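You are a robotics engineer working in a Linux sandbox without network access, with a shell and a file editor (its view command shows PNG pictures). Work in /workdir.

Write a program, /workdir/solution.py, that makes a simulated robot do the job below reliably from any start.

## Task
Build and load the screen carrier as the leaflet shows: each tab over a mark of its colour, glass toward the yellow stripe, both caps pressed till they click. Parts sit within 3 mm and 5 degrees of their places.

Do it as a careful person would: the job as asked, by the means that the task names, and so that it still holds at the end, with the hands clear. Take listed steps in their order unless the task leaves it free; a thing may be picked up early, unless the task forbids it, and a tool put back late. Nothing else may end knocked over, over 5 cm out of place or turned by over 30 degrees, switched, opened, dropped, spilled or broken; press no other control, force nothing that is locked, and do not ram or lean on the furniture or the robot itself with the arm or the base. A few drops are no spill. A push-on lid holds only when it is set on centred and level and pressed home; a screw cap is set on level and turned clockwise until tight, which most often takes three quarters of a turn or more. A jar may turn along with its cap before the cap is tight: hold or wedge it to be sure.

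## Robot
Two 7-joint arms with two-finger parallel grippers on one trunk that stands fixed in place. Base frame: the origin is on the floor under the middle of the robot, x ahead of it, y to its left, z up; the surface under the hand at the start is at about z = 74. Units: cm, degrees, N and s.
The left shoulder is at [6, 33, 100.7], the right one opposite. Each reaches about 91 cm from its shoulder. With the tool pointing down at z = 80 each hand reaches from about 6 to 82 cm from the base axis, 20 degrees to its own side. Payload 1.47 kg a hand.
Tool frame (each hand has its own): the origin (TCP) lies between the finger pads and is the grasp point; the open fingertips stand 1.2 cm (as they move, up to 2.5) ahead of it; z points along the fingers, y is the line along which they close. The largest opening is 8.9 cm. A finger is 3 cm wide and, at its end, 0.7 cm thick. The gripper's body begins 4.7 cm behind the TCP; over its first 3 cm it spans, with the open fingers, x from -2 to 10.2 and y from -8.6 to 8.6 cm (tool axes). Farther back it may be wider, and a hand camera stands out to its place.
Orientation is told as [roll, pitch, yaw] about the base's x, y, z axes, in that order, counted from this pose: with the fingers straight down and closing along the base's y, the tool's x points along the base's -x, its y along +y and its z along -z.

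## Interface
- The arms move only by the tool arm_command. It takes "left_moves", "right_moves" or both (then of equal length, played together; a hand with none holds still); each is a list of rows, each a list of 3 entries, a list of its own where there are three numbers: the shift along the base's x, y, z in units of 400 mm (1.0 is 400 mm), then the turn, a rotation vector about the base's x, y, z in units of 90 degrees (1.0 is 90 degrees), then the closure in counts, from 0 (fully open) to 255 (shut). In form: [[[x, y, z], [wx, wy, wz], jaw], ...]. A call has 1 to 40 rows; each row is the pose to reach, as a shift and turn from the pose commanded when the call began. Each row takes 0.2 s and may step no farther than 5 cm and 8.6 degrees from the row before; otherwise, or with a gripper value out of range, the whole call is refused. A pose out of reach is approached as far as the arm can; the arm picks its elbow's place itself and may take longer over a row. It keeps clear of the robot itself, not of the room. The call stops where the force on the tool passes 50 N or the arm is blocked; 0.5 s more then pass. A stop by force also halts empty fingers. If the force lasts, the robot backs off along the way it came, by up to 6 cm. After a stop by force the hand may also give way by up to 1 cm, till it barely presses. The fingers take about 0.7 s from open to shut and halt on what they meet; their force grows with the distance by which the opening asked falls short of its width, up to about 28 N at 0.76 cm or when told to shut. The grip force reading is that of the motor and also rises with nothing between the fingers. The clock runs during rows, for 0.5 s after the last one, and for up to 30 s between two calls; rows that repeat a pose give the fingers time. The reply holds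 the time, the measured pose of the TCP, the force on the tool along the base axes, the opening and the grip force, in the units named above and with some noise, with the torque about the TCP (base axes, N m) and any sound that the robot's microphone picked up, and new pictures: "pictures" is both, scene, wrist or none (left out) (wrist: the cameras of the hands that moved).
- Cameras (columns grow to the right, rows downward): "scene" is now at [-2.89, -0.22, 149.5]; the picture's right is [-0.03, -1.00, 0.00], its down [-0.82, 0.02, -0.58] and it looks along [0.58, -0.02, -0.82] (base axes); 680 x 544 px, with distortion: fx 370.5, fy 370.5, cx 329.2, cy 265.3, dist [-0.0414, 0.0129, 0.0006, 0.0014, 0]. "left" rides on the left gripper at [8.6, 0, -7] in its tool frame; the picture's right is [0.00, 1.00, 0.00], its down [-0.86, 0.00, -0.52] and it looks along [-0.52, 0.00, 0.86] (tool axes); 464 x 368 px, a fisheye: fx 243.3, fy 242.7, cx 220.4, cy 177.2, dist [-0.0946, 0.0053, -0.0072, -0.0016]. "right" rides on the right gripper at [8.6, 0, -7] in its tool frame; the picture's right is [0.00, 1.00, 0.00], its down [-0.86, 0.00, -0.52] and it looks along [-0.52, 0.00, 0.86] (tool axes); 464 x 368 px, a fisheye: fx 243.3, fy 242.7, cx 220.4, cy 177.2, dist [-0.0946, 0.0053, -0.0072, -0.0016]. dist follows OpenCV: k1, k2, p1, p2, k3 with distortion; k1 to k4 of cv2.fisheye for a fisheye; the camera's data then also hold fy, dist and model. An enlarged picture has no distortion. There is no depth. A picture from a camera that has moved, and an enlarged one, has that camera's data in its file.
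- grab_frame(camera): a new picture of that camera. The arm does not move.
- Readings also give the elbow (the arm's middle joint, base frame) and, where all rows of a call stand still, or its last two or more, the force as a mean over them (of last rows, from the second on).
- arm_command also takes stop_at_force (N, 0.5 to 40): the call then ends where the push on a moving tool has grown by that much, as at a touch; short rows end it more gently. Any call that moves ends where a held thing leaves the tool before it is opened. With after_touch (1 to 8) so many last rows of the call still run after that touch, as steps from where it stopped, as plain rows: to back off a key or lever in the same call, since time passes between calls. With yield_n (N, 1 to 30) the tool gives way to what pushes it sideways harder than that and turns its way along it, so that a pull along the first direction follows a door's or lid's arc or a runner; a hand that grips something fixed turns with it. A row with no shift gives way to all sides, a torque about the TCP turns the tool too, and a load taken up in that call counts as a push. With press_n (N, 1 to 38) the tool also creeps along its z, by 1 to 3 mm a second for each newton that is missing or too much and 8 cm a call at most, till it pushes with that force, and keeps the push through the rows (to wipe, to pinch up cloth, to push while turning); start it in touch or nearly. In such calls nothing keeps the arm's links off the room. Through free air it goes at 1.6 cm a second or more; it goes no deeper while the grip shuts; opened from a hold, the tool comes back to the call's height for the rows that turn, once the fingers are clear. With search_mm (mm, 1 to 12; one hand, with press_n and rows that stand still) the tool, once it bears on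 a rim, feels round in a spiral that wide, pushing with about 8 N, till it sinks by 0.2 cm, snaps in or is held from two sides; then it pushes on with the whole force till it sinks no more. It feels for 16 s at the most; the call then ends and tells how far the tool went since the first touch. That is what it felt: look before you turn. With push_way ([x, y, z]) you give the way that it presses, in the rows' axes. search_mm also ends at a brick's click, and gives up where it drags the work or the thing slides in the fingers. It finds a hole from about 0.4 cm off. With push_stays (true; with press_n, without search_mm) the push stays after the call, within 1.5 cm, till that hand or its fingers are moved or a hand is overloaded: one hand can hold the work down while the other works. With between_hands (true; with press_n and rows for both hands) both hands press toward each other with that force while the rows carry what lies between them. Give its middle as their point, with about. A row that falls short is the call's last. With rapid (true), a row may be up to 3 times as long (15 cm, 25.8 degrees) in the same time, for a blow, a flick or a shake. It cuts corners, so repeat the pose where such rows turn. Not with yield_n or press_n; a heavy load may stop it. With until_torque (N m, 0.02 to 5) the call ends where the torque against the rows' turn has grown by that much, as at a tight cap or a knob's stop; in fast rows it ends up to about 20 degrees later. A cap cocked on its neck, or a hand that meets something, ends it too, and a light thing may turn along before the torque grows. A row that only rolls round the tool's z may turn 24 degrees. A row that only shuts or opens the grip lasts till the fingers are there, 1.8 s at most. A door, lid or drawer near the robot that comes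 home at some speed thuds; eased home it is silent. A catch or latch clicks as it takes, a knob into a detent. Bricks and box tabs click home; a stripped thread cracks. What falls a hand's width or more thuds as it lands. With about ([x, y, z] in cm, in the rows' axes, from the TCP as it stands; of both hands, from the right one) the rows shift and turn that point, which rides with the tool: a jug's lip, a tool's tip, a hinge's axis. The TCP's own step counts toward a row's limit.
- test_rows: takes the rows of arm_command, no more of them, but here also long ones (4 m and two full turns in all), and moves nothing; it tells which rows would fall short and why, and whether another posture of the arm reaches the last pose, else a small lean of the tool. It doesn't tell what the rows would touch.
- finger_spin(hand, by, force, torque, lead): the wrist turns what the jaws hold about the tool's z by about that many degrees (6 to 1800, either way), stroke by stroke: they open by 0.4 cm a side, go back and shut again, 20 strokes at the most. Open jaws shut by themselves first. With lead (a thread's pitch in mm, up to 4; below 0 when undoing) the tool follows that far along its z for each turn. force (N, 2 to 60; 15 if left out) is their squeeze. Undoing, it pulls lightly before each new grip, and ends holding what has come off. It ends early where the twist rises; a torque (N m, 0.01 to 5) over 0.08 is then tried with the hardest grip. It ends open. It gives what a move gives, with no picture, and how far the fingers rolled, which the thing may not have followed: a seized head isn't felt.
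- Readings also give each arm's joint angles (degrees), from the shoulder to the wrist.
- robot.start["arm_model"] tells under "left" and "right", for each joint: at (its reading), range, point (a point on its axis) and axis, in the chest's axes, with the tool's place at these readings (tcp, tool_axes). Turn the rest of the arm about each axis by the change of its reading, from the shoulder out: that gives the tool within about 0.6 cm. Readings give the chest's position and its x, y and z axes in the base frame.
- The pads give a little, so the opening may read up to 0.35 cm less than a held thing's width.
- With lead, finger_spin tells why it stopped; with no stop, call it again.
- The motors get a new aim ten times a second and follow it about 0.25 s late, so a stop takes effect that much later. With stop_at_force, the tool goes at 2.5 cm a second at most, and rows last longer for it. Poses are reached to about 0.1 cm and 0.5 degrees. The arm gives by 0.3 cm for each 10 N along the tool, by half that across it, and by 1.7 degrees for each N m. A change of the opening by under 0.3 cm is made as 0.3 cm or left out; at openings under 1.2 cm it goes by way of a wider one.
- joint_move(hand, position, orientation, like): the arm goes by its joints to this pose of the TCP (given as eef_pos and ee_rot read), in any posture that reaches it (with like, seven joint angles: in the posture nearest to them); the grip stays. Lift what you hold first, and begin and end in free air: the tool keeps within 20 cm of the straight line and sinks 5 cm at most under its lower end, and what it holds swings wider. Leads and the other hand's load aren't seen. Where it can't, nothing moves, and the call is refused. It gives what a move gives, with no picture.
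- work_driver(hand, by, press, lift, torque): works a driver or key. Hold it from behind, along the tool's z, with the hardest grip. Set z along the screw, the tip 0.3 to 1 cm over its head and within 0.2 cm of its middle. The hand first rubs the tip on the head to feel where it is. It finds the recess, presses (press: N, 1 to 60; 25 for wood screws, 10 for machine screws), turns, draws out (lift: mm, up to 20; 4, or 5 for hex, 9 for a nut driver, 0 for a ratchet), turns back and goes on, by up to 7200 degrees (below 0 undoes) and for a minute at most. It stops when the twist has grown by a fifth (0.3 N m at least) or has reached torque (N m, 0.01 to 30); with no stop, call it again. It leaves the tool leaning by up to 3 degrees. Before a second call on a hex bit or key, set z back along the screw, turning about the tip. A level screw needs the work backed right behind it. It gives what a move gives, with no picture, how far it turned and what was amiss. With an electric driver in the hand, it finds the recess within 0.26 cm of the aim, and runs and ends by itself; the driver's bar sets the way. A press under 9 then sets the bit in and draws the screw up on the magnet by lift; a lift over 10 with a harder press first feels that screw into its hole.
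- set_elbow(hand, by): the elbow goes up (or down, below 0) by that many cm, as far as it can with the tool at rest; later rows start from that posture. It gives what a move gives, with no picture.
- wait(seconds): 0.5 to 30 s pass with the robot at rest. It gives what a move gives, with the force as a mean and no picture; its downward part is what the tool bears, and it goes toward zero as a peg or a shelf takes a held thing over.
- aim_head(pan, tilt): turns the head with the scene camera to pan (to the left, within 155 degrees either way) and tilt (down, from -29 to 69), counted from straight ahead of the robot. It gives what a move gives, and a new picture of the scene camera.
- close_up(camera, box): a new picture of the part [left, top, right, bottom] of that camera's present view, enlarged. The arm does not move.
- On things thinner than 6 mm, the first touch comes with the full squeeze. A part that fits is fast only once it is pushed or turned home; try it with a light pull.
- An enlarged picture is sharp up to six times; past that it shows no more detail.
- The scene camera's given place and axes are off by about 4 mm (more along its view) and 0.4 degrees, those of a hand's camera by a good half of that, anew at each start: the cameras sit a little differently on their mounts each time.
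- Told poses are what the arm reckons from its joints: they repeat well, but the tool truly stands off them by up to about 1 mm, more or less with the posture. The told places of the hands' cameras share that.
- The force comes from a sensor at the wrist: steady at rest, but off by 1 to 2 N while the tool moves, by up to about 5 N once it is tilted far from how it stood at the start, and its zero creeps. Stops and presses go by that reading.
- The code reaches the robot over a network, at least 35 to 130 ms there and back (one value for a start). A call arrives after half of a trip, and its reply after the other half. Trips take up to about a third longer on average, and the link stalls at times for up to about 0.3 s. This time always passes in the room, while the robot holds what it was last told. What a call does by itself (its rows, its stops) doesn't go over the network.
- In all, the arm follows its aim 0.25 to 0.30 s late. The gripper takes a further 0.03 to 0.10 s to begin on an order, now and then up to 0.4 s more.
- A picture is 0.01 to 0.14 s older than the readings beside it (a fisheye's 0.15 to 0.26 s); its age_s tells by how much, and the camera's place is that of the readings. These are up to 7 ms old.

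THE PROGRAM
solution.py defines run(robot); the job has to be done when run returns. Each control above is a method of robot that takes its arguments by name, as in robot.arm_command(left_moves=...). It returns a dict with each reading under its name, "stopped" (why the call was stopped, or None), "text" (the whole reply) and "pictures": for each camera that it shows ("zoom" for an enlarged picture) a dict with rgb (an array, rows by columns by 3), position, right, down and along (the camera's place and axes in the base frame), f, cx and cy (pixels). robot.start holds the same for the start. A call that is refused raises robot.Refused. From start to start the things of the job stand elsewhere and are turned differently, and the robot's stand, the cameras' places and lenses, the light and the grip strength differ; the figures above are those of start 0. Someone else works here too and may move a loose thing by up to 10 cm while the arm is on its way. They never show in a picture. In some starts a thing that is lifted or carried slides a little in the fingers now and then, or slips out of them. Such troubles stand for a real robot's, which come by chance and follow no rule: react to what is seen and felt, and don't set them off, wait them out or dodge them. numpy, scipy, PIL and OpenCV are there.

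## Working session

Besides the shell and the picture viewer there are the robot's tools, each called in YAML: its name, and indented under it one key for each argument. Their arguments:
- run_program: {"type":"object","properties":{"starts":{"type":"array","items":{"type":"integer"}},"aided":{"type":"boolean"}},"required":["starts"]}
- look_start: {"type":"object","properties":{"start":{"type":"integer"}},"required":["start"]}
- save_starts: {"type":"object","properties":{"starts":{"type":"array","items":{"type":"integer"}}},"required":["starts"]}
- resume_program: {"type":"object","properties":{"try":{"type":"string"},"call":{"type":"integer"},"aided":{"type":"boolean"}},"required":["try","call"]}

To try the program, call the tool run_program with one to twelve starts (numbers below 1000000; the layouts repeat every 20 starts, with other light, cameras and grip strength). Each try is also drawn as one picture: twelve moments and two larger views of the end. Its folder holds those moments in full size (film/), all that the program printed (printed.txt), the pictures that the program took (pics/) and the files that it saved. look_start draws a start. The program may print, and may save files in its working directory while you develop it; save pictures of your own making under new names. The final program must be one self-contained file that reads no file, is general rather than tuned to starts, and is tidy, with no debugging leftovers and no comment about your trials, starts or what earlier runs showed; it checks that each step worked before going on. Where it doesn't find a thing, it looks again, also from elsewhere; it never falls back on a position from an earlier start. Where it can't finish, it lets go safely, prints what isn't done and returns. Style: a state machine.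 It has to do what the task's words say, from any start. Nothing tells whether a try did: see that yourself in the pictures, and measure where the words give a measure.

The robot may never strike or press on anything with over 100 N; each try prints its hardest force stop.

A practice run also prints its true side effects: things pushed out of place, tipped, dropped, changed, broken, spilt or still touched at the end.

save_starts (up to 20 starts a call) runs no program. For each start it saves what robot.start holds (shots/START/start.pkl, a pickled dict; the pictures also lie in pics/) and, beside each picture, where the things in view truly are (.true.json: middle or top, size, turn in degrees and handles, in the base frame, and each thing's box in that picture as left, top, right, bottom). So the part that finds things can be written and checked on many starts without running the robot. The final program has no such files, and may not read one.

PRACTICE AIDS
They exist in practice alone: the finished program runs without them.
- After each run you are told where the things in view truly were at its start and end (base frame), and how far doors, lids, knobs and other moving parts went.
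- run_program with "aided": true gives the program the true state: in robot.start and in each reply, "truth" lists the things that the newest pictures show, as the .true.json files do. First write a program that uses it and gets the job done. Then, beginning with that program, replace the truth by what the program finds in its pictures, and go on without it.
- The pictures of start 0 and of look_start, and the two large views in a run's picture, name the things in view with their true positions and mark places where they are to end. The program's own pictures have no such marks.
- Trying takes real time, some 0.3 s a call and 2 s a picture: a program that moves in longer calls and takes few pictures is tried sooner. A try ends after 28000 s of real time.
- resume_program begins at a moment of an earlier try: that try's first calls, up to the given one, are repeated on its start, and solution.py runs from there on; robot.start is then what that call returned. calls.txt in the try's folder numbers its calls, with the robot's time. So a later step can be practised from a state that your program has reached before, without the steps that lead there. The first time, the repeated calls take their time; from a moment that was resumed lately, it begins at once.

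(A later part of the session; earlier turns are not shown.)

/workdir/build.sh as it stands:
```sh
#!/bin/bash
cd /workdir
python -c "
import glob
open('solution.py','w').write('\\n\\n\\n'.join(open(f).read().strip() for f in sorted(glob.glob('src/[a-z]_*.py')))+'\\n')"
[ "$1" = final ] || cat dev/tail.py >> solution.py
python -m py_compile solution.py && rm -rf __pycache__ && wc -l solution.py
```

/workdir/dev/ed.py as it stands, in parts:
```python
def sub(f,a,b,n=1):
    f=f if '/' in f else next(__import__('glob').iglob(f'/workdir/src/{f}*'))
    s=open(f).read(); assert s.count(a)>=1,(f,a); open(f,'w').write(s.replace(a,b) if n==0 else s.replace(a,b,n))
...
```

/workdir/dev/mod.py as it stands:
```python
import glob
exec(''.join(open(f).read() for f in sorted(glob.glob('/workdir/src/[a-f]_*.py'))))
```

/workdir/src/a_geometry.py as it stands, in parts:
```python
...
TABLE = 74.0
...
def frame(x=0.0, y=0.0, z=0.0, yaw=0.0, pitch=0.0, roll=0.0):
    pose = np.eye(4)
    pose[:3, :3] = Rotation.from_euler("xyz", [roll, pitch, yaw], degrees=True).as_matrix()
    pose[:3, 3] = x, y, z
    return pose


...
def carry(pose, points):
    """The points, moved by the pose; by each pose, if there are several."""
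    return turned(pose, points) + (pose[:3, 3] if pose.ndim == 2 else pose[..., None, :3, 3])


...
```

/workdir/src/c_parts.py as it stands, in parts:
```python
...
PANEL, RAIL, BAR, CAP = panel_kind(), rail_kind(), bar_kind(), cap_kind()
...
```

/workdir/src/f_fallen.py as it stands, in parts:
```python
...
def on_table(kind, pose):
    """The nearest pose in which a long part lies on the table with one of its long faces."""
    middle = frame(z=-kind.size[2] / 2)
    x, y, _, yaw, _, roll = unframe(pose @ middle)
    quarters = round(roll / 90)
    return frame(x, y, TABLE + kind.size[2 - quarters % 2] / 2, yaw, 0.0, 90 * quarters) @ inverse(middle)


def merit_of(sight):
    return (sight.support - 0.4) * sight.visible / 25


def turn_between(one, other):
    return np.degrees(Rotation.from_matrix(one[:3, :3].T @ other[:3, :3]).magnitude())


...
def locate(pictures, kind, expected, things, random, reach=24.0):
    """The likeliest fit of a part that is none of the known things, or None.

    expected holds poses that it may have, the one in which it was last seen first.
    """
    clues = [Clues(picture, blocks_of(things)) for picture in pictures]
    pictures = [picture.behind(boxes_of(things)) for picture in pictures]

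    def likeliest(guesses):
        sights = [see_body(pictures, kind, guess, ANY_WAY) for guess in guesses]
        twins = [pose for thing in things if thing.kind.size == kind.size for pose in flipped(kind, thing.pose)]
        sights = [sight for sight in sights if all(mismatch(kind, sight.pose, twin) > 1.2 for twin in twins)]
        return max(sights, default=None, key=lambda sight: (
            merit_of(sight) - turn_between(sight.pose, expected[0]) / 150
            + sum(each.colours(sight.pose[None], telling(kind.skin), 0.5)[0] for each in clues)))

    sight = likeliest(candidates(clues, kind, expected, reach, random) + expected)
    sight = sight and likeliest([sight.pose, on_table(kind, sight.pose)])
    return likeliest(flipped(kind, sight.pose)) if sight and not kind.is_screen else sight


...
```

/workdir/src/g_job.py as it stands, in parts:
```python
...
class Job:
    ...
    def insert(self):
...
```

```bash
cd /workdir && cat src/f_bench.py dev/caps2.py dev/tail.py dev/resume.sh
```

```text
# ---------------------------------------------------------------- what is where

LEVEL = (0.5, 0.5, 0.0, 3.0, 0.0, 0.0)
FROM_AFAR = (1.0, 1.0, 1.0, 3.0, 0.3, 0.3)
TABLE_MIDDLE, TABLE_REACH = np.array([62.0, 0.0, TABLE]), (38.0, 68.0)
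SURE = 0.5


def look_for(picture, patches, edges, guess, reach, turns, freedom=LEVEL, cell=0.2, least=0.35):
    """Searches round the guess by colour, then fits the edges. Returns None if they don't agree."""
    for _, pose in search(picture, patches, guess[:3, 3], reach, heading(guess) + np.array(turns), cell, least=least):
        sight = fit([picture], edges, pose, freedom, 3 * cell)
        if sight.support > SURE:
            return sight
    return None


def search_table(picture, kind, least):
    """The poses in which parts of this kind seem to stand waiting."""
    found = search(picture, kind.patches, TABLE_MIDDLE + (0, 0, kind.rest), TABLE_REACH, kind.headings,
                   min(0.3, kind.size[0] / 11), 12, (kind.size[0], 2.5), least)
    return [pose for _, pose in found]


def is_rail(picture, pose):
    """Other things are orange too, but a rail shows its edges and stands within reach."""
    return reachable(pose[:3, 3]) and fit([picture], RAIL.edges, pose, LEVEL, 0.5).support > 0.6


def is_new(pose, known):
    return all(distance(pose, each) > 2.0 for each in known)


def facing(picture, panel):
    """The exact pose of a standing panel, which looks much the same when turned round or moved on by a rib."""
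    for shifts in ((0.0, -0.3, 0.3, -0.6, 0.6), SLOTS[2:5]):
        guesses = [panel @ frame(x=along, yaw=turn) for along in shifts for turn in (0, 180)]
        sights = [fit([picture], PANEL.edges, guess, LEVEL, 0.3) for guess in guesses]
        panel = max(sights, key=lambda sight: sight.support).pose
    return panel


def see_load(picture, kind, tool, held):
    """The part's pose in the tool's frame, for it may have slid down or turned between the fingers."""
    if kind.is_screen or kind is CAP:
        return held
    pinch = inverse(held) @ frame(z=1.5)
    guesses = [tool @ held @ pinch @ frame(pitch=pitch) @ inverse(pinch) @ frame(z=-slid)
               for slid in (0.0, 0.6, 1.2) for pitch in (0.0, -4.0, 4.0) if slid or not pitch]
    sights = [fit([picture], kind.edges, guess, (0.2, 0.05, 0.4, 0.3, 3.0, 0.0), 0.3) for guess in guesses]
    best = max(sights, key=lambda sight: sight.support + 0.1 * (sight is sights[0]))
    return inverse(tool) @ best.pose if best.support > SURE else held


class Bench:
    """What is known of the things on the table, and how pictures bring it up to date."""

    def __init__(self):
        self.todo, self.built, self.loose = leaflet_steps(), [], []
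        self.base = self.holder = self.rack = self.leaflet = None
        self.vacant = []    # parts that a closer look did not bear out

    def carrier(self):
        return [Part(BASE, np.eye(4)), *self.built]

    @property
    def panels_lean(self):
        """They do so in their grooves till a rail holds them."""
        return not any(part.kind is RAIL for part in self.built)

    def screens(self):
        return [part for part in self.loose if part.kind.is_screen]

    def standing_screens(self):
        """Those in the holder and those in the carrier."""
        return self.screens() + [Part(part.kind, self.base @ part.pose) for part in self.built if part.kind.is_screen]

    def missing(self, kind):
        return sum(step.kind is kind for step in self.todo) - sum(part.kind is kind for part in self.loose)

    def fixtures(self):
        known = ((HOLDER, self.holder), (RACK, self.rack), (LEAFLET, self.leaflet))
        return ([Part(part.kind, self.base @ part.pose) for part in self.carrier()]
                + [Part(kind, pose) for kind, pose in known if pose is not None])

    @property
    def ahead(self):
        """How far from the robot the row of things stands, which is well inside the table's edge."""
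        return np.median([part.pose[0, 3] for part in self.fixtures() if part.kind in (BASE, HOLDER, RACK)])

    def obstacles(self):
        return boxes_of(self.fixtures())

    def surroundings(self, part):
        """Everything that is known, but for this part."""
        return [Part(GROUND, np.eye(4)), *self.fixtures(), *(each for each in self.loose if each is not part)]

    def goal(self, seat):
        return Goal(seat.kind, self.base @ seat.pose, boxes_of(self.carrier(), self.base))

    def fill(self, seat, part):
        self.loose.remove(part)
        self.todo.remove(seat)
        self.built.append(seat)

    def forget(self, part):
        self.loose.remove(part)
        self.vacant.append(part)

    def find_base(self, picture, guess, reach, turns, cell=0.4):
        frame_parts = [part for part in self.carrier() if part.kind in (BASE, PANEL, RAIL)]
        for _, pose in search(picture, patches_of(frame_parts), guess[:3, 3], reach,
                              heading(guess) + np.array(turns), cell, least=0.2):
            return self.follow_base(picture, pose) or self.follow_base(picture, pose, FROM_AFAR)
        return False

    def follow_base(self, picture, guess, freedom=LEVEL):
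        """Refines the carrier's pose from a picture that shows it close to the guess."""
        rigid = [part for part in self.carrier() if part.kind in (BASE, PANEL, RAIL)]
        rigid = rigid[:1] if self.panels_lean else rigid
        sight = fit([picture.behind(boxes_of(self.built, guess))], edges_of(rigid), guess, freedom, 0.5)
        if sight.support > SURE:
            self.base = levelled(sight.pose, TABLE)
        return sight.support > SURE

    def place_holder(self, pose):
        for screen in self.screens():
            screen.pose = pose @ inverse(self.holder) @ screen.pose
        self.holder = pose

    def stock(self):
        return [Part(screen.kind, inverse(self.holder) @ screen.pose) for screen in self.screens()]

    def find_holder(self, picture):
        rim = [each for each in HOLDER.patches if each[0] == "table"]
        patches = HOLDER.patches if self.holder is None else rim + patches_of(self.stock())
        for _, pose in search(picture, patches, TABLE_MIDDLE, TABLE_REACH, np.arange(0, 360, 2), 0.3, 4, (8, 8), 0.1):
            if distance(pose, self.base) > 16:
                self.holder = pose
                self.loose = [part for part in self.loose if not part.kind.is_screen]
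                self.loose += [Part(part.kind, pose @ part.pose) for part in screens_in_holder(picture, pose)]
                return

    def take_stock(self, picture):
        """Looks for those things whose places are not known."""
        picture = picture.behind(boxes_of(self.built, self.base))
        if self.leaflet is None:
            for _, pose in search(picture, LEAFLET.patches, (self.base[0, 3] + 28, 0.0, TABLE), (16, 30),
                                  np.arange(-30, 31, 2), 0.4, least=0.55):
                self.leaflet = pose @ frame(x=-1.5) @ LEAFLET_LEAN
        if any(self.missing(kind) for kind in SCREENS.values()):
            self.find_holder(picture)
        for kind in filter(self.missing, (PANEL, RAIL, BAR, CAP)):
            for pose in search_table(picture, kind, kind.least):
                known = [part.pose for part in self.loose + self.vacant if part.kind is kind]
                if self.missing(kind) > 0 and is_new(pose, known) and (kind is not RAIL or is_rail(picture, pose)):
                    self.loose.append(Part(kind, pose))
        racked = [part.pose for part in self.loose if part.kind in (PANEL, RAIL)]
        if self.rack is None and len(racked) == 4:
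            self.rack = frame(*np.mean(racked, axis=0)[:2, 3], TABLE, heading(racked[-1]))

    def follow_part(self, picture, part):
        """Refines a loose part's pose from close by. Tells whether it is still there."""
        kind = part.kind
        turns, leeway = ([0], 0.0) if kind is CAP else (range(-14, 15), 2.0)
        for turn in (0, 180)[:1 + (kind is PANEL)]:
            sight = look_for(picture, kind.patches, kind.edges, part.pose @ frame(yaw=turn), 3.2, turns,
                             (0.5, 0.5, 0, leeway, 0, 0), 0.1, 0.6)
            if sight:
                part.pose = facing(picture, sight.pose) if kind is PANEL else sight.pose
                return True
        return False

    def follow_screen(self, picture, screen):
        """Refines the poses of the holder and of a screen in it.

        Returns how far the screen's top leans off its slot, or None if they are not there.
        """
        stock = self.stock()
        yaw = heading(along_lines(picture, raised(self.holder, 5.0), 16.0, 21.0, np.arange(-5, 5.1, 0.25)))
        for _, pose in search(picture, patches_of(stock), self.holder[:3, 3], 1.4, [yaw], 0.1, least=0.15):
            holder = fit([picture.behind(boxes_of(stock, pose))], edges_of([Part(HOLDER, np.eye(4)), *stock]),
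                         pose, (0.5, 0.5, 0, 0, 0, 0), 0.6)
            if holder.support > SURE / 2:
                self.place_holder(holder.pose)
                tab = fit([picture], screen.kind.edges, screen.pose, (0.3, 0.6, 0, 0, 0, 0), 0.7)
                if tab.support > SURE:
                    along, across, _ = (inverse(screen.pose) @ tab.pose)[:3, 3]
                    screen.pose = screen.pose @ frame(x=along)
                    return 0.85 * across * screen.pose[:3, 1]
        return None

    def see_panel(self, picture, seat):
        """The best fit of a panel that stands in its groove and may lean."""
        return max((fit([picture], PANEL.edges, self.base @ seat.pose @ frame(y=lean), (0.15, 0.3, 0, 0.3, 0, 0), 0.25)
                    for lean in (0.0, 0.3, 0.6)), key=lambda sight: sight.support * sight.visible)

    def sits(self, picture, seat):
        """Whether the picture shows the part down in its seat."""
        beyond = picture.behind(boxes_of([seat], self.base))
        if not self.follow_base(beyond, self.base):
            self.find_base(beyond, self.base, 12.0, range(-10, 11, 2))
        picture, target = picture.behind(boxes_of(self.built, self.base)), self.base @ seat.pose
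        if seat.kind is PANEL:
            target = self.see_panel(picture, seat).pose
        sight = fit([picture], seat.kind.edges, target, (0.2, 0.1, 0.3, 0.3, 1.0, 0.0), 0.4)
        _, _, height, _, pitch, _ = unframe(inverse(target) @ sight.pose)
        return sight.support > SURE and abs(height) < 0.65 and abs(pitch) < 2.5

    def is_seated(self, pose, seat):
        """Whether a part in this pose is in its seat."""
        kind, play = seat.kind, 0.5 + 0.4 * (seat.kind is PANEL)
        ends = np.array([(-0.5, 0.0, 0.0), (0.5, 0.0, 0.0)]) * kind.size[0]
        offsets = [inverse(self.base @ seat.pose) @ pose @ frame(yaw=turn) for turn in kind.turns]
        return any(norm(carry(offset, ends) - ends).max() < play and offset[2, 2] > 0.98 for offset in offsets)

    def way_in(self, picture, seat):
        """The poses by which a part goes from above its seat into it, as the picture shows the carrier."""
        kind, target = seat.kind, self.base @ seat.pose
        if kind is RAIL and self.panels_lean:
            front, back = ((self.see_panel(picture, panel).pose - self.base @ panel.pose)[:3, 3] @ target[:3, 0]
                           for panel in sorted(self.built[:2], key=lambda panel: -panel.pose[1, 3]))
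            return rail_way(target, *np.clip((0.85 * front, 1.15 * back), -0.52, 0.52))
        if kind is PANEL:
            return panel_way(target)
        if kind.is_screen:
            return screen_way(target, kind)
        if kind in (BAR, CAP):
            hidden = picture.behind(boxes_of(self.built, self.base))
            far, near = (fit([hidden], RAIL.edges, self.base @ rail.pose, (0.1, 0.1, 0, 0.3, 0, 0), 0.3).pose[:3, 3]
                         for rail in self.built[2:4])
            place = (far + near) / 2 + (far - near) * seat.pose[0, 3] / (2 * PIN_SPACING)
            target = frame(*place[:2], target[2, 3], bearing(far - near))
        return [raised(target, kind.entry + HOVER), target]


"""Cap cases: from saved case files, and rebuilt from the pictures of tries without a log."""
import sys, json, os; sys.path.insert(0,'/workdir/dev')
from cases import *
import mod
from pic import picfile
from capshow import tile
NAMED={k.name:k for k in [BASE, HOLDER, PANEL, RAIL, BAR, CAP, *SCREENS.values(), RACK, LEAFLET]}
class U(pickle.Unpickler):
    def persistent_load(self, p): return NAMED[p[1]] if p[0] == "kind" else Part(NAMED[p[1]], p[2])
a=np.radians(31.0)
MOUNT=np.eye(4); MOUNT[:3]=np.array([(0,1,0),(-np.cos(a),0,-np.sin(a)),(-np.sin(a),0,np.cos(a)),CAMERA]).T
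def wrist(run,call,state):
    f=picfile(run,call); d=json.load(open(f[:-4]+'.json')); d['rgb']=np.array(Image.open(f).convert('RGB'))
    hand='left' if 'left' in f else 'right'
    tool=Picture(d).pose@inverse(MOUNT)
    return Picture(d,state['arms'][hand][2]).behind([(tool,*e) for e in gripper_boxes(FULL_OPENING)])
def rebuilt(run,twin,step,calls,place,skip):
    s=U(open(f'/workdir/runs/{twin}/state{step}.pkl','rb')).load(); b=Bench(); vars(b).update(s['bench'])
    part=min((p for p in b.loose if p.kind is CAP),key=lambda p:norm(p.pose[:2,3]-skip))
    return dict(name=f'{run[-4:]}:{calls[0]}',pictures=[wrist(run,c,s) for c in calls],things=b.surroundings(part),expected=[frame(*place,TABLE+1.7),part.pose,b.base@b.todo[0].pose],truth=np.array([*place,75.1]))
def frames(run,lo): return [int(l.split()[0]) for l in open(f'/workdir/runs/{run}/calls.txt') if l.split()[-1]=='grab_frame' and int(l.split()[0])>=lo]
def new_cases():
    out=[]
    f=[c for c in frames('074_start2013',300) if c not in (382,391,399)]
    for k in range(0,len(f)-3,4): out.append(rebuilt('074_start2013','075_start2013',12,f[k:k+4],(57.4,-37.9),(66.5,-29.7)))
    for calls in ([350,352,355,357],[394,396,398,401],[408,410,413,415],[467,469,472,474],[524,526,529,531]):
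        out.append(rebuilt('074_start2012','075_start2012',13,calls,(81.9,-12.5),(87.5,-15.6)))
    return out
if __name__=='__main__':
    ims=[]
    for c in new_cases():
        s=locate(c['pictures'],CAP,c['expected'],c['things'],np.random.default_rng(0),24*.55**2)
        print(c['name'],f"sup {s.support:.2f} vis {s.visible} merit {merit_of(s):.2f}",carry(s.pose,(0,0,-.85)).round(2),s.pose[:3,2].round(2))
        ims+=[tile(p,s.pose) for p in c['pictures']]
    grid(ims,8)

STATES_DEV = "find_base calibrate survey choose find_part find_screen grasp align insert secure release check finish slide_base slide_holder arrange recover drag_holder press_top inspect salvage hand_over stand_cap push_free gauge".split()

# ======================= development logging
import sys as _sys, time as _time, os as _os, pickle as _pickle
_LOG = open("log.txt", "w")
_S = {"n": 0, "pic": 0, "job": None, "truth": None, "k": 0}
def L(*a):
    _LOG.write(" ".join(str(x) for x in a) + "\n"); _LOG.flush()
def F(v, n=2):
    return "[" + " ".join(f"{x:.{n}f}" for x in np.ravel(v)) + "]"
_call = Link.call
def call(self, control, **a):
    try: r = _call(self, control, **a)
    except self.robot.Refused as e:
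        L("    REFUSED", control, str(e)[:300]); raise
    _S["n"] += 1
    if r.get("pictures"): _S["pic"] = _S["n"]
    hand = next((h for h in SHOULDERS if f"{h}_moves" in a), None)
    if hand:
        g = lambda k: r[f"{hand}_{k}"]
        extra = {k: v for k, v in a.items() if not k.endswith("_moves")}
        snd = [l for l in r["text"].split("\n") if any(w in l.lower() for w in ("sound", "click", "thud", "heard", "micro", "search", "felt", "touch", "sank"))]
        L(f"    #{_S['n']} t{r['time']:.0f} {hand[0]} n{len(a[hand+'_moves'])}", F(g("eef_pos")), F(g("ee_rot"), 1), "F", F(g("wrist_force"), 1), "M", F(g("moment")), "o", g("opening"), ("J" + F(g("joint angles"), 0)) if len(a[hand+'_moves']) > 9 or "out of reach" in r["text"] else "", "OOR" * ("out of reach" in r["text"]), extra or "", (r["stopped"] or "").replace("stopped in ","").replace("the force on the tool","force")[:70], snd or "")
    elif control not in ("grab_frame", "close_up"):
        L(f"    #{_S['n']} {control}", a, r.get("stopped") or "", *([f"t{r['time']:.0f}", F(r[a['hand']+'_eef_pos']), "J" + F(r[a['hand']+'_joint angles'], 0)] if "hand" in a else []))
    if r.get("pictures") and r.get("truth"):
        _S["truth"] = r["truth"]; _S.setdefault("all", {})[_S["n"]] = r["truth"]
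        j = _S["job"]
        if j is not None and j.load:
            k = j.seat.kind; p = j.arm.pose @ j.load.pose
            t = truth_near(k, p)
            if t: L("      held truth: rel", F(t[0]), "yaw", f"{t[1]:.1f}", "tilt", t[2], f"own {np.degrees(np.arccos(np.clip(p[2,2],-1,1))):.0f}")
    return r
Link.call = call
_NAMES = {"base": ("carrier base", 90, -0.8), "side panel": ("ribbed", 270, 3.3), "cross rail": ("notched", 0, 0.7), "keeper bar": ("keeper", 90, 0.5), "cap": ("cap", 0, 0.85), "screen holder": ("screen holder", 0, -1.1)}
for _c, _h in TAB_HEIGHTS.items(): _NAMES[f"{_c} screen"] = (_c, 180, (7.4 - _h) / 2)
def truth_near(kind, pose):
    name, dyaw, dz = _NAMES[kind.name]
    c = carry(pose, (0, 0, -dz))
    T = [t for t in _S["truth"] or [] if name in t["name"]]
    if not T: return None
    t = min(T, key=lambda t: np.linalg.norm(t["centre"] - c))
    return pose[:3, :3].T @ (t["centre"] - c), (t["yaw"] + dyaw - heading(pose) + 90) % 180 - 90, t["tilt"]
_KINDS = [BASE, HOLDER, PANEL, RAIL, BAR, CAP, *SCREENS.values()]
_fit = fit
def fit(pictures, edges, guess, freedom, reach=0.4, **kw):
    picture = pictures[0]
    r = _fit(pictures, edges, guess, freedom, reach, **kw)
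    if _S.get("quiet"): return r
    kind = next((k for k in _KINDS if k.edges is edges or k.__dict__.get('contour') is edges), None)
    t = kind and truth_near(kind, r.pose)
    _S["k"] += 1
    L(f"      fit{_S['k']} pic{_S['pic']} {kind.name if kind else 'group'} sup {r.support:.2f} of {r.visible} moved", F(unframe(inverse(guess) @ r.pose)), "at", F(unframe(r.pose)[:4]), f"truth {F(t[0])} {t[1]:.1f} tilt {t[2]}" if t else "")
    _pickle.dump(dict(pic=_S["pic"], cam=picture.pose, focal=picture.focal, centre=picture.centre, fisheye=picture.fisheye, blockers=list(picture.blockers), edges=edges, guess=guess, pose=r.pose, freedom=freedom, reach=reach, shape=picture.rgb.shape), _FITS); _FITS.flush()
    return r
_FITS = open("fits.pkl", "wb")
_see_load = see_load
def see_load(picture, kind, tool, held):
    _S["quiet"] = True; r = _see_load(picture, kind, tool, held); _S["quiet"] = False
    t = truth_near(kind, tool @ r)
    L("      load moved", F(unframe(inverse(held) @ r)), f"truth {F(t[0])} {t[1]:.1f} tilt {t[2]}" if t else "")
    return r
_see_panel = Bench.see_panel
def see_panel(self, picture, seat):
    _S["quiet"] = True; r = _see_panel(self, picture, seat); _S["quiet"] = False
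    t = truth_near(PANEL, r.pose)
    L(f"      panel sup {r.support:.2f} of {r.visible} off", F(unframe(inverse(self.base @ seat.pose) @ r.pose)[:2]), f"truth {F(t[0])} tilt {t[2]}" if t else "")
    return r
Bench.see_panel = see_panel
_search = search
def search(picture, patches, centre, *a, **kw):
    t0 = _time.process_time()
    r = _search(picture, patches, centre, *a, **kw)
    kind = next((k for k in _KINDS if k.patches is patches), None)
    L(f"      search pic{_S['pic']} {kind.name if kind else 'group'} {_time.process_time()-t0:.1f}s", *[f"{s:.2f}{F(unframe(p)[[0,1,3]],1)}" for s, p in r])
    return r
def _wrap_state(name):
    f = getattr(Job, name)
    def g(self):
        _S["job"] = self
        L(name, self.bench.todo[0].kind.name if self.bench.todo else "", f"step {len(self.bench.built)}")
        r = f(self)
        if name == "choose" and self.plan is not None: L("      plan", self.plan.hand, f"{self.plan.cost:.1f}", F(unframe(self.plan.grip @ DOWN), 1), F(unframe(self.plan.seat_grip @ DOWN), 1))
        if name == "calibrate": L("      cameras", *[F(unframe(a.camera_correction)) for a in self.arms.values()], F(unframe(self.bench.base)))
        if name == 'arrange': L('      slide', F((self.berth - self.bench.base)[:3, 3]), 'drag', F(self.drag))
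        if name == "inspect" and self.load:
            t = truth_near(self.load.kind, self.arm.pose @ self.load.pose); L("      in hand", F(unframe(inverse(self.load.pose) @ DOWN), 1), "truth", t and F(t[0]), t and f"{t[1]:.1f}", "->", r.__name__)
        if name == "insert": L("      short", "ok" if r.__name__ in ("release", "slide_base") else "STUCK")
        return r
    g.__name__ = name; setattr(Job, name, g)
import inspect as _inspect
for _n in STATES_DEV:
    if hasattr(Job, _n): _wrap_state(_n)
_again = Job.again
def again(self, state, reason, *a, **k):
    L("!! AGAIN", reason)
    return _again(self, state, reason, *a, **k)
Job.again = again



def _quiet(f):
    def g(*a, **k):
        q = _S.get("quiet"); _S["quiet"] = True
        try: return f(*a, **k)
        finally: _S["quiet"] = q
    return g
_facing = _quiet(facing)
def facing(picture, panel):
    r = _facing(picture, panel); L("      facing", F(unframe(inverse(panel) @ r))); return r
_locate = _quiet(locate)
def locate(pictures, kind, expected, things, *a):
    r = _locate(pictures, kind, expected, things, *a)
    _S["case"] = _S.get("case", 0) + 1
    j = _S["job"]; b = j.bench; P = lambda parts: [(p.kind.name, p.pose) for p in parts]
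    _pickle.dump(dict(pictures=[_plain(p) for p in pictures], head=None, base=b.base, holder=b.holder, rack=b.rack, leaflet=b.leaflet, built=P(b.built), todo=P(b.todo),
                      loose=P([p for p in b.loose if p is not j.part]), part=P([j.part])[0], seat=P([j.seat])[0], last_seen=expected[0], found=r and r.pose,
                      truth={k: v for k, v in _S.get("all", {}).items() if k > _S["n"] - 40}), open(f"case{_S['case']}.pkl", "wb"))
    t = r and truth_near(kind, r.pose)
    L(f"      locate case{_S['case']}", r and f"sup {r.support:.2f} of {r.visible} at {F(unframe(r.pose), 1)}", t and f"truth {F(t[0])} tilt {t[2]} own {np.degrees(np.arccos(np.clip(r.pose[2,2],-1,1))):.0f}")
    return r
_clues_in_hand = clues_in_hand
def clues_in_hand(picture, tool, span, things):
    j = _S["job"]; _S["hand"] = _S.get("hand", 0) + 1
    d = dict(picture=_plain(picture), kind=j.load.kind.name, held=j.load.pose, tool=tool, span=span, things=[(p.kind.name, p.pose) for p in things], found=[j.load.pose], truth=_S["truth"])
    _pickle.dump(d, open(f"hand{_S['hand']}.pkl", "wb"))
    c = _clues_in_hand(picture, tool, span, things); c.dev = _S["hand"], d
    return c
_see_in_hand = _quiet(see_in_hand)
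def see_in_hand(clues, load):
    r = _see_in_hand(clues, load); n, d = clues.dev; d["found"] = [s.pose for s in r]
    _pickle.dump(d, open(f"hand{n}.pkl", "wb"))
    L(f"      hand{n}", *[f"{s.support:.2f}/{s.visible}" for s in r], "moved", F(unframe(inverse(load.pose) @ r[0].pose), 1))
    return r
_see_wedged = _quiet(see_wedged)
def see_wedged(clues, load, random):
    r = _see_wedged(clues, load, random); L("      WEDGED", F(unframe(inverse(load.pose) @ r), 1)); return r
_plan_salvage, _plan_handover = plan_salvage, plan_handover
def plan_salvage(goal, pose, *a):
    h, g = _plan_salvage(goal, pose, *a)
    if pose is not _S["job"].part.pose: return h, g
    L("      grip", h, f"c{g.costs:.1f} span {g.spans} ov {overlap(g.sweep(pose, (0, 2, 5)), a[0]):.1f} tip", F((g.tools @ (0, 0, 2.5, 1))[:3], 1), "dir", F(g.tools[:3, 2], 1), "at", F((pose @ g.tools)[:3, 3]), F((pose @ g.tools)[:3, 2], 1))
    return h, g
def plan_handover(goal, hand, load, span, *a):
    g, X = _plan_handover(goal, hand, load, span, *a)
    _pickle.dump((goal.kind.name, goal.pose, goal.obstacles, hand, load.pose, span, a), open(f"pass{_S['n']}.pkl", "wb"))
    L("      pass", f"c{g.costs:.1f} tip", F((g.tools @ (0, 0, 2.5, 1))[:3], 1), "dir", F(g.tools[:3, 2], 1), "A", F((X @ inverse(load.pose))[:3, 2], 1), "B", F((X @ g.tools)[:3, 3]), F((X @ g.tools)[:3, 2], 1))
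    return g, X
_plan_push = plan_push
def plan_push(*a):
    s = _plan_push(*a)
    if s: L("      shove", s.hand, f"c{s.cost:.1f}", F(unframe(s.tool @ DOWN), 1), F(s.shift, 0))
    return s
_take = Job.take
def take(arm, tool, grip):
    r = _take(arm, tool, grip); j = _S["job"]
    if not r:
        L("      MISS")
        if j.load: j.head_view(tool[:3, 3] + np.array([(0, -14, -8), (0, 14, 18)]))
    return r
Job.take = staticmethod(take)
_ways_out = ways_out
def ways_out(*a):
    w = _ways_out(*a); L("      shove ways", *[F(x[0], 0) for x in w[:12:3]]); return w
def _plain(p): return dict(rgb=p.rgb.astype(np.uint8), focal=p.focal, centre=p.centre, fisheye=p.fisheye, pose=p.pose, blockers=list(p.blockers))
_give_up = Job.give_up
def give_up(self, trouble):
    L("GIVE UP", trouble)
    return _give_up(self, trouble)
Job.give_up = give_up

# ---- injected drops
DROP_STEPS = lambda rng: []
STOP_AFTER = 99
SEED = 0
TUMBLE = []
_travel, _init, _choose = Arm.travel, Job.__init__, Job.choose
def init(self, robot):
    _init(self, robot)
    _S["rng"] = np.random.default_rng(int(abs(sum(robot.start["left_eef_pos"]) * 1000 + sum(robot.start["right_eef_pos"]) * 37)) + sum(int(p["rgb"][::9, ::9].sum()) for p in robot.start["pictures"].values()) + SEED)
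    _S["drops"] = list(DROP_STEPS(_S["rng"])); L("drops", _S["drops"])
Job.__init__ = init
Job.choose = lambda self: None if len(self.bench.built) >= STOP_AFTER else _choose(self)
def travel(self, tool, opening=None, clear=CLEAR_HEIGHT):
    j = _S["job"]
    if self.load and len(j.bench.built) in _S["drops"] and distance(tool, self.pose) > 5:
        _S["drops"].remove(len(j.bench.built))
        poses = self.route(tool, clear)
        if TUMBLE: poses = steps([self.aim, raised(self.aim, 5), raised(self.aim, 8) @ frame(pitch=TUMBLE[0]), raised(self.aim, -1) @ frame(pitch=TUMBLE[0])], 3); TUMBLE.append(TUMBLE.pop(0)); poses += poses[-1:] * 3
        k = int(_S["rng"].integers(3, max(4, min(len(poses) - 2, 22))))
        if TUMBLE: k = len(poses) - 2
        rows = []
        for i, p in enumerate(poses[:k + 2]):
            turn = Rotation.from_matrix(p[:3, :3] @ self.aim[:3, :3].T).as_rotvec(degrees=True)
            rows.append([((p[:3, 3] - self.aim[:3, 3]) / 40).tolist(), (turn / 90).tolist(), SHUT if i < k else int(255 * (1 - (self.opening + 1.0) / 8.89))])
        L("INJECT drop at row", k, "of", len(poses))
        self.link.call("arm_command", **{f"{self.hand}_moves": rows})
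        self.jaw, self.aim = rows[-1][2], self.pose
        raise Dropped
    return _travel(self, tool, opening, clear)
Arm.travel = travel


# ---- saved states, for resuming
import io as _io, base64 as _b64
_NAMED = {k.name: k for k in _KINDS + [RACK, LEAFLET]}
class _P(_pickle.Pickler):
    def persistent_id(self, o): return ("kind", o.name) if isinstance(o, Kind) else ("part", o.kind.name, o.pose) if isinstance(o, Part) else None
class _U(_pickle.Unpickler):
    def persistent_load(self, p): return _NAMED[p[1]] if p[0] == "kind" else Part(_NAMED[p[1]], p[2])
_choose2 = Job.choose
def choose(self):
    f = f"state{len(self.bench.built)}.pkl"
    if not _os.path.exists(f):
        _P(open(f, "wb")).dump(dict(n=_S["n"], bench=vars(self.bench), scene=self.scene_correction, drag=self.drag, berth=self.berth, arms={h: (a.jaw, a.aim, a.camera_correction) for h, a in self.arms.items()}))
        L("STATE", len(self.bench.built), "call", _S["n"])
    return _choose2(self)
Job.choose = choose
RESUME = None
_find_base = Job.find_base
def find_base(self):
    global RESUME
    if not RESUME: return _find_base(self)
    d = _U(_io.BytesIO(_b64.b64decode(RESUME))).load(); RESUME = None
    vars(self.bench).update(d["bench"]); self.scene_correction, self.drag = d["scene"], d["drag"]; _S["n"] = d["n"]; _S["job"] = self; self.berth = d.get("berth", self.bench.base)
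    for h, a in self.arms.items(): a.jaw, a.aim, a.camera_correction = d["arms"][h]
    if not DROPPED: return self.choose
    name, pose, last, _S["n"] = DROPPED
    self.seat = self.bench.todo[0]; self.part = min((p for p in self.bench.loose if p.kind.name == name), key=lambda p: distance(p.pose, np.array(pose)))
    self.part.pose = np.array(last)
    for a in self.arms.values(): a.aim = a.pose; a.set_jaw(a.opening)
    self.arm = self.arms["right"]
    return self.recover
DROPPED = None
Job.find_base = find_base
#!/bin/bash
# resume.sh RUN STEP [extra.py]: builds solution.py to go on from that saved state; prints the call
cd /workdir; ./build.sh >/dev/null
echo "RESUME = '$(base64 -w0 runs/$1/state$2.pkl)'" >> solution.py
[ -n "$3" ] && cat $3 >> solution.py
grep "STATE $2 " runs/$1/log.txt
```

```bash
cd /workdir && cat dev/ed.py && python3 - <<'E'
import sys; sys.path.insert(0,'dev')
from ed import *
sub('src/f_fallen.py','''def merit_of(sight):''','''def resting(kind, pose):
    """The poses near this one in which a part may have come to rest on the table."""
    if kind is not CAP:
        return [on_table(kind, pose)]
    _, width, height = kind.size
    x, y, _ = carry(pose, (0.0, 0.0, -height / 2))
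    lying = [frame(x, y, TABLE + width / 2, yaw, 0.0, 90.0) @ frame(z=height / 2) for yaw in range(0, 180, 20)]
    return [frame(x, y, TABLE + height), *lying]


def merit_of(sight):''')
sub('src/f_fallen.py','''likeliest([sight.pose, on_table(kind, sight.pose)])''','''likeliest([sight.pose, *resting(kind, sight.pose)])''')
sub('src/f_fallen.py','''            merit_of(sight) - turn_between(sight.pose, expected[0]) / 150
''','''            merit_of(sight) - (kind is not CAP) * turn_between(sight.pose, expected[0]) / 150
''')
E
./build.sh; (time OMP_NUM_THREADS=1 OPENBLAS_NUM_THREADS=1 python3 dev/capset.py 0 :35) 2>&1 | tail -45
```

```text
def sub(f,a,b,n=1):
    f=f if '/' in f else next(__import__('glob').iglob(f'/workdir/src/{f}*'))
    s=open(f).read(); assert s.count(a)>=1,(f,a); open(f,'w').write(s.replace(a,b) if n==0 else s.replace(a,b,n))
def between(f,a,b,new):
    f=f if '/' in f else next(__import__('glob').iglob(f'/workdir/src/{f}*'))
    s=open(f).read(); i=s.index(a); j=s.index(b,i) if b else len(s); open(f,'w').write(s[:i]+new+s[j:])
2812 solution.py
2013:300       sup 0.67 vis 247 merit  2.65 [ 57.4 -38.   75. ] [0.01 1.   0.09] err 0.11 tilt 85/90 
2013:314       sup 0.70 vis 217 merit  2.61 [ 57.5 -38.   75. ] [0.01 1.   0.07] err 0.17 tilt 86/90 
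2013:355       sup 0.59 vis 162 merit  1.25 [ 57.4 -37.9  75. ] [-0.26 -0.34  0.9 ] err 0.15 tilt 26/90 WRONG
2013:369       sup 0.70 vis 222 merit  2.65 [ 57.5 -37.9  75. ] [-0.    1.    0.08] err 0.11 tilt 85/90 
2013:412       sup 0.59 vis 229 merit  1.70 [ 57.2 -37.6  74.9] [-0.05 -0.95 -0.3 ] err 0.37 tilt 107/90 
2013:466       sup 0.56 vis 255 merit  1.64 [ 57.3 -37.7  75. ] [-0.02  0.97  0.26] err 0.23 tilt 75/90 
2012:350       sup 0.61 vis 306 merit  2.62 [ 82.  -12.8  75. ] [ 0.65  0.76 -0.01] err 0.33 tilt 91/90 
2012:394       sup 0.71 vis 242 merit  3.01 [ 82.  -12.9  75. ] [-0.65 -0.76  0.02] err 0.44 tilt 89/90 
2012:408       sup 0.72 vis 239 merit  3.06 [ 82.  -12.8  75. ] [-0.67 -0.74 -0.02] err 0.34 tilt 91/90 
2012:467       sup 0.72 vis 207 merit  2.69 [ 81.9 -12.3  75. ] [-0.52 -0.85  0.07] err 0.19 tilt 86/90 
2012:524       sup 0.63 vis 243 merit  2.27 [ 82.  -12.2  74.9] [-0.52 -0.85 -0.04] err 0.34 tilt 92/90 
032_40:1       sup 0.71 vis 263 merit  3.23 [ 52.6 -43.4  75. ] [0.25 0.97 0.02] err 0.23 tilt 89/90 
032_40:2       sup 0.70 vis 480 merit  5.72 [ 52.5 -43.4  75. ] [0.25 0.97 0.02] err 0.24 tilt 89/90 
033_40:2       sup 0.68 vis 256 merit  2.82 [ 48.1 -47.7  75. ] [ 0.9  -0.42  0.07] err 0.14 tilt 86/90 
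033_40:3       sup 0.72 vis 498 merit  6.47 [ 48.1 -47.7  75. ] [ 0.9  -0.43  0.08] err 0.14 tilt 86/90 
033_40:4       sup 0.95 vis 293 merit  6.47 [ 43.2 -45.   74.8] [ 0.02  0.01 -1.  ] err 0.16 tilt 178/180 
033_40:5       sup 0.75 vis 227 merit  3.17 [ 45.5 -48.2  75. ] [ 1.   -0.01  0.08] err 0.17 tilt 85/90 
033_40:6       sup 0.95 vis 177 merit  3.93 [49.3 38.  74.7] [ 0.02 -0.04  1.  ] err 0.09 tilt 2/0 
033_40:7       sup 0.88 vis 286 merit  5.50 [48.4 34.8 74.8] [-0.    0.02 -1.  ] err 0.08 tilt 179/180 
033_40:8       sup 0.92 vis 166 merit  3.46 [43.8 33.5 74.7] [ 0.01 -0.01  1.  ] err 0.05 tilt 1/0 
041_74:2       sup 0.95 vis 280 merit  6.20 [ 65.7 -45.7  74.8] [ 0.  0. -1.] err 0.14 tilt 180/180 
041_74:7       sup 0.93 vis 291 merit  6.22 [ 82.  -41.9  74.8] [ 0.04 -0.01 -1.  ] err 0.23 tilt 178/180 
041_74:10      sup 0.93 vis 166 merit  3.50 [ 76.8 -45.8  74.8] [ 0.   -0.02  1.  ] err 0.10 tilt 1/0 
041_88:2       sup 0.86 vis 166 merit  3.06 [ 58.5 -11.9  74.7] [-0.01 -0.04  1.  ] err 0.12 tilt 2/0 
041_88:3       sup 0.91 vis 160 merit  3.28 [69.6 39.1 74.7] [-0.01 -0.03  1.  ] err 0.20 tilt 2/0 
042_74:2       sup 0.75 vis 202 merit  2.85 [ 65.6 -44.5  75.1] [0.9  0.43 0.08] err 0.16 tilt 85/90 
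042_74:3       sup 0.94 vis 160 merit  3.48 [ 72.3 -43.7  74.7] [0.02 0.   1.  ] err 0.19 tilt 1/0 
047_112:1      sup 0.56 vis 172 merit  1.13 [58.   2.3 85.2] [-0.02  0.04  1.  ] err 0.05 tilt 3/0 
047_112:2      sup 0.56 vis 172 merit  1.13 [58.   2.3 85.2] [-0.02  0.04  1.  ] err 0.05 tilt 3/0 
047_112:5      sup 0.60 vis 246 merit  1.98 [58.1  2.3 85.2] [0.04 0.02 1.  ] err 0.10 tilt 2/0 
052_1011:1     sup 0.92 vis 115 merit  2.40 [ 54.3 -32.7  74.7] [ 0.03 -0.04  1.  ] err 0.12 tilt 3/0 
052_1011:2     sup 0.97 vis 160 merit  3.68 [ 63.  -45.5  74.7] [ 0.01 -0.02  1.  ] err 0.10 tilt 1/0 
052_1012:2     sup 0.60 vis 176 merit  1.42 [57.2  2.4 85.2] [ 0.01 -0.03  1.  ] err 0.03 tilt 2/0 
053_1024:1     sup 0.96 vis 164 merit  3.70 [ 40.7 -45.7  74.7] [ 0.   -0.02  1.  ] err 0.07 tilt 1/0 
061_1051:2     sup 0.95 vis 130 merit  2.88 [ 54.4 -32.8  74.6] [-0.   -0.02  1.  ] err 0.18 tilt 1/0 

real	4m0.894s
user	7m38.845s
sys	0m5.441s
```

View /workdir/view/a.png

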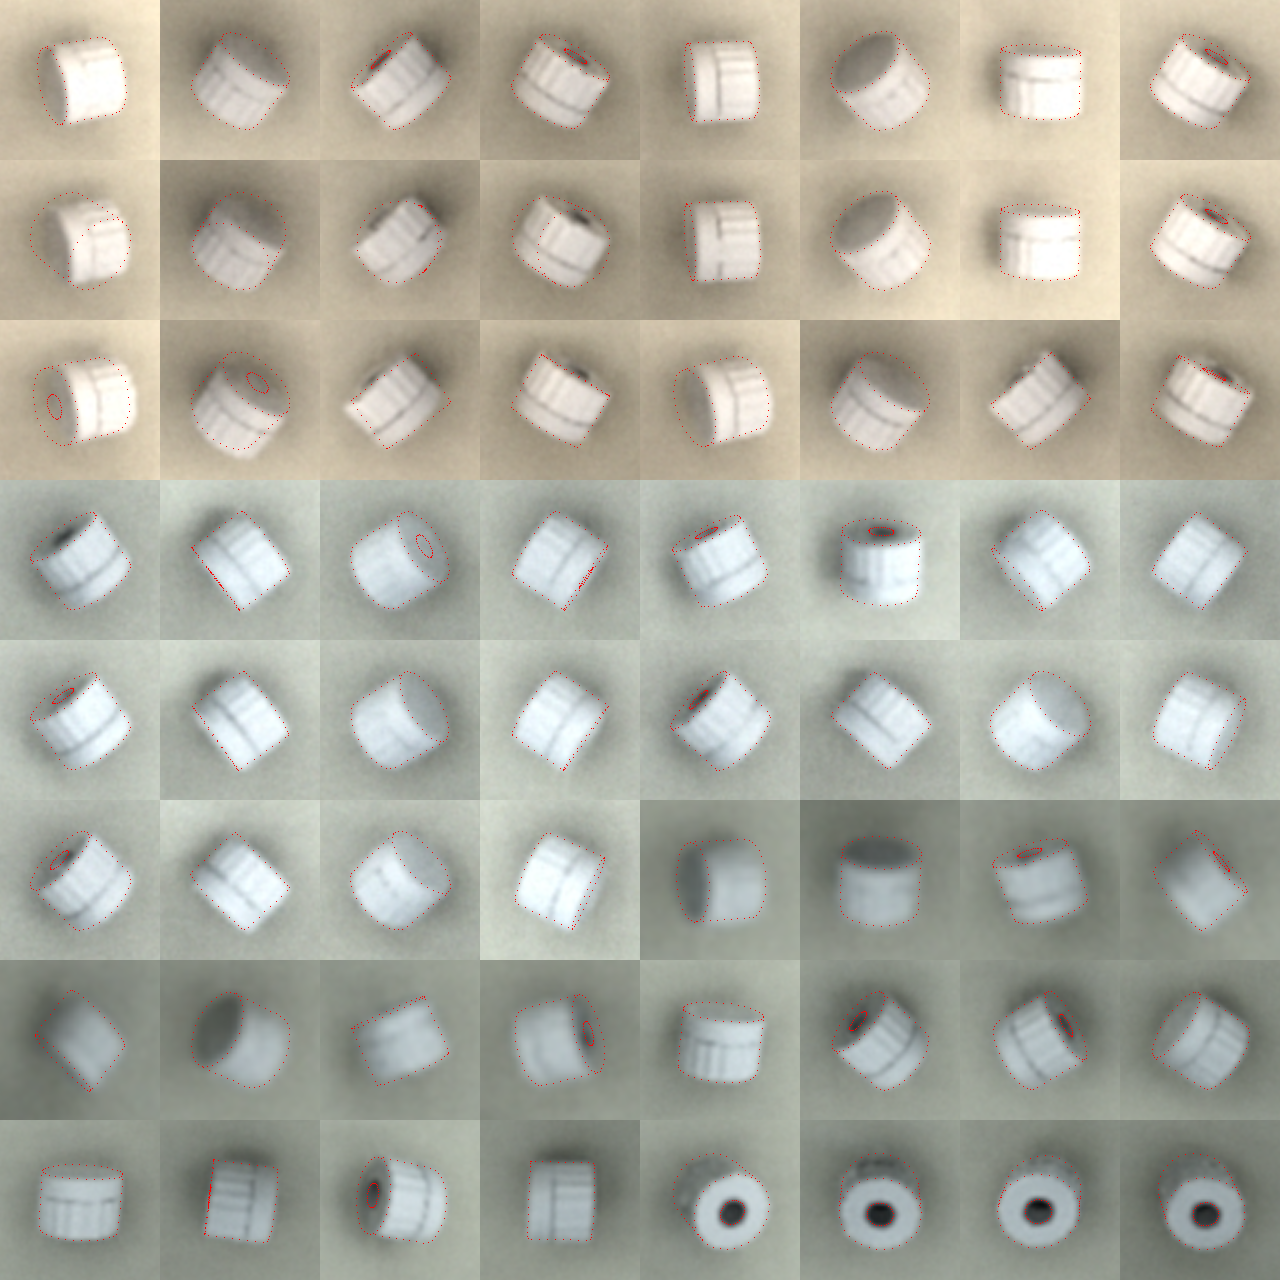

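```bash
cd /workdir && cat dev/capshow.py | head -30; cat dev/cases.py | head -40
```

```text
import sys; sys.path.insert(0,'/workdir/dev')
from cases import *
def tile(p,pose,size=160,dots=True,r=2.2):
    c=carry(pose,[(0,0,-.85)]); s=size/2/(r*p.focal[0]/norm(c[0]-p.pose[:3,3])); o=p.project(c)[0]
    im=cv2.warpAffine(p.rgb.astype(np.uint8),np.c_[np.eye(2)*s,size/2-s*o],(size,size),flags=cv2.INTER_CUBIC)
    e=CAP.contour; e=e[clean(e,carry(inverse(pose),p.pose[:3,3]))]
    if dots:
        for x,y in (p.project(carry(pose,e[:,:3]))-o)*s+size/2: cv2.circle(im,(int(x+.5),int(y+.5)),0,(255,0,0),-1)
    return im
if __name__=='__main__':
    ims=[]
    for a in sys.argv[1:]:
        r,cs=a.split(':')
        for c in cs.split(','):
            d=load(f'/workdir/runs/{r}/case{c}.pkl')
            ims+=[tile(p,d['found']) for p in d['pictures'][-4:]]; cv2.putText(ims[-4],c,(4,16),0,.55,(255,0,255),2)
    grid(ims,8)
import sys,glob,pickle; sys.path.insert(0,'/workdir/dev')
from mod import *
from PIL import Image
KINDS={k.name:k for k in [BASE,HOLDER,PANEL,RAIL,BAR,CAP,*SCREENS.values()]}
def pic(d):
    p=Picture.__new__(Picture); p.__dict__.update(d); p.rgb=p.rgb.astype(np.float32); p.tints={}; return p
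def load(f):
    d=pickle.load(open(f,'rb')); P=lambda l:[Part(KINDS[n],p) for n,p in l]
    b=Bench(); b.base,b.holder,b.leaflet,b.built,b.todo,b.loose=d['base'],d['holder'],d['leaflet'],P(d['built']),P(d['todo']),P(d['loose'])
    b.rack=d.get('rack'); d['bench']=b; d['pictures']=[pic(x) for x in d['pictures']]; d['head']=d['head'] and pic(d['head']); d['kind']=KINDS[d['part'][0]]
    d['name']=f.split('/')[-2].replace('start','')+f.split('/')[-1][4:-4].replace('1','').rjust(0)
    return d
def files(pats): return [f for p in pats.split(',') for f in sorted(glob.glob(f'/workdir/runs/{p}/case*.pkl'))]
def grid(ims,cols,f='/workdir/view/a.png'):
    h=max(i.shape[0] for i in ims); w=max(i.shape[1] for i in ims)
    ims=[np.pad(i,((0,h-i.shape[0]),(0,w-i.shape[1]),(0,0))) for i in ims]; ims+=[ims[0]*0]*(-len(ims)%cols)
    Image.fromarray(np.vstack([np.hstack(ims[k:k+cols]) for k in range(0,len(ims),cols)])).save(f)
if __name__=='__main__':
    ims=[]; which=[int(k) for k in sys.argv[2].split(',')]
    for f in files(sys.argv[1]):
        d=load(f)
        for k in which:
            im=d['pictures'][k].rgb.astype(np.uint8)[:300].copy(); cv2.putText(im,d['name'],(4,16),0,.6,(255,0,255),2); ims.append(im)
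    grid(ims,4)
```

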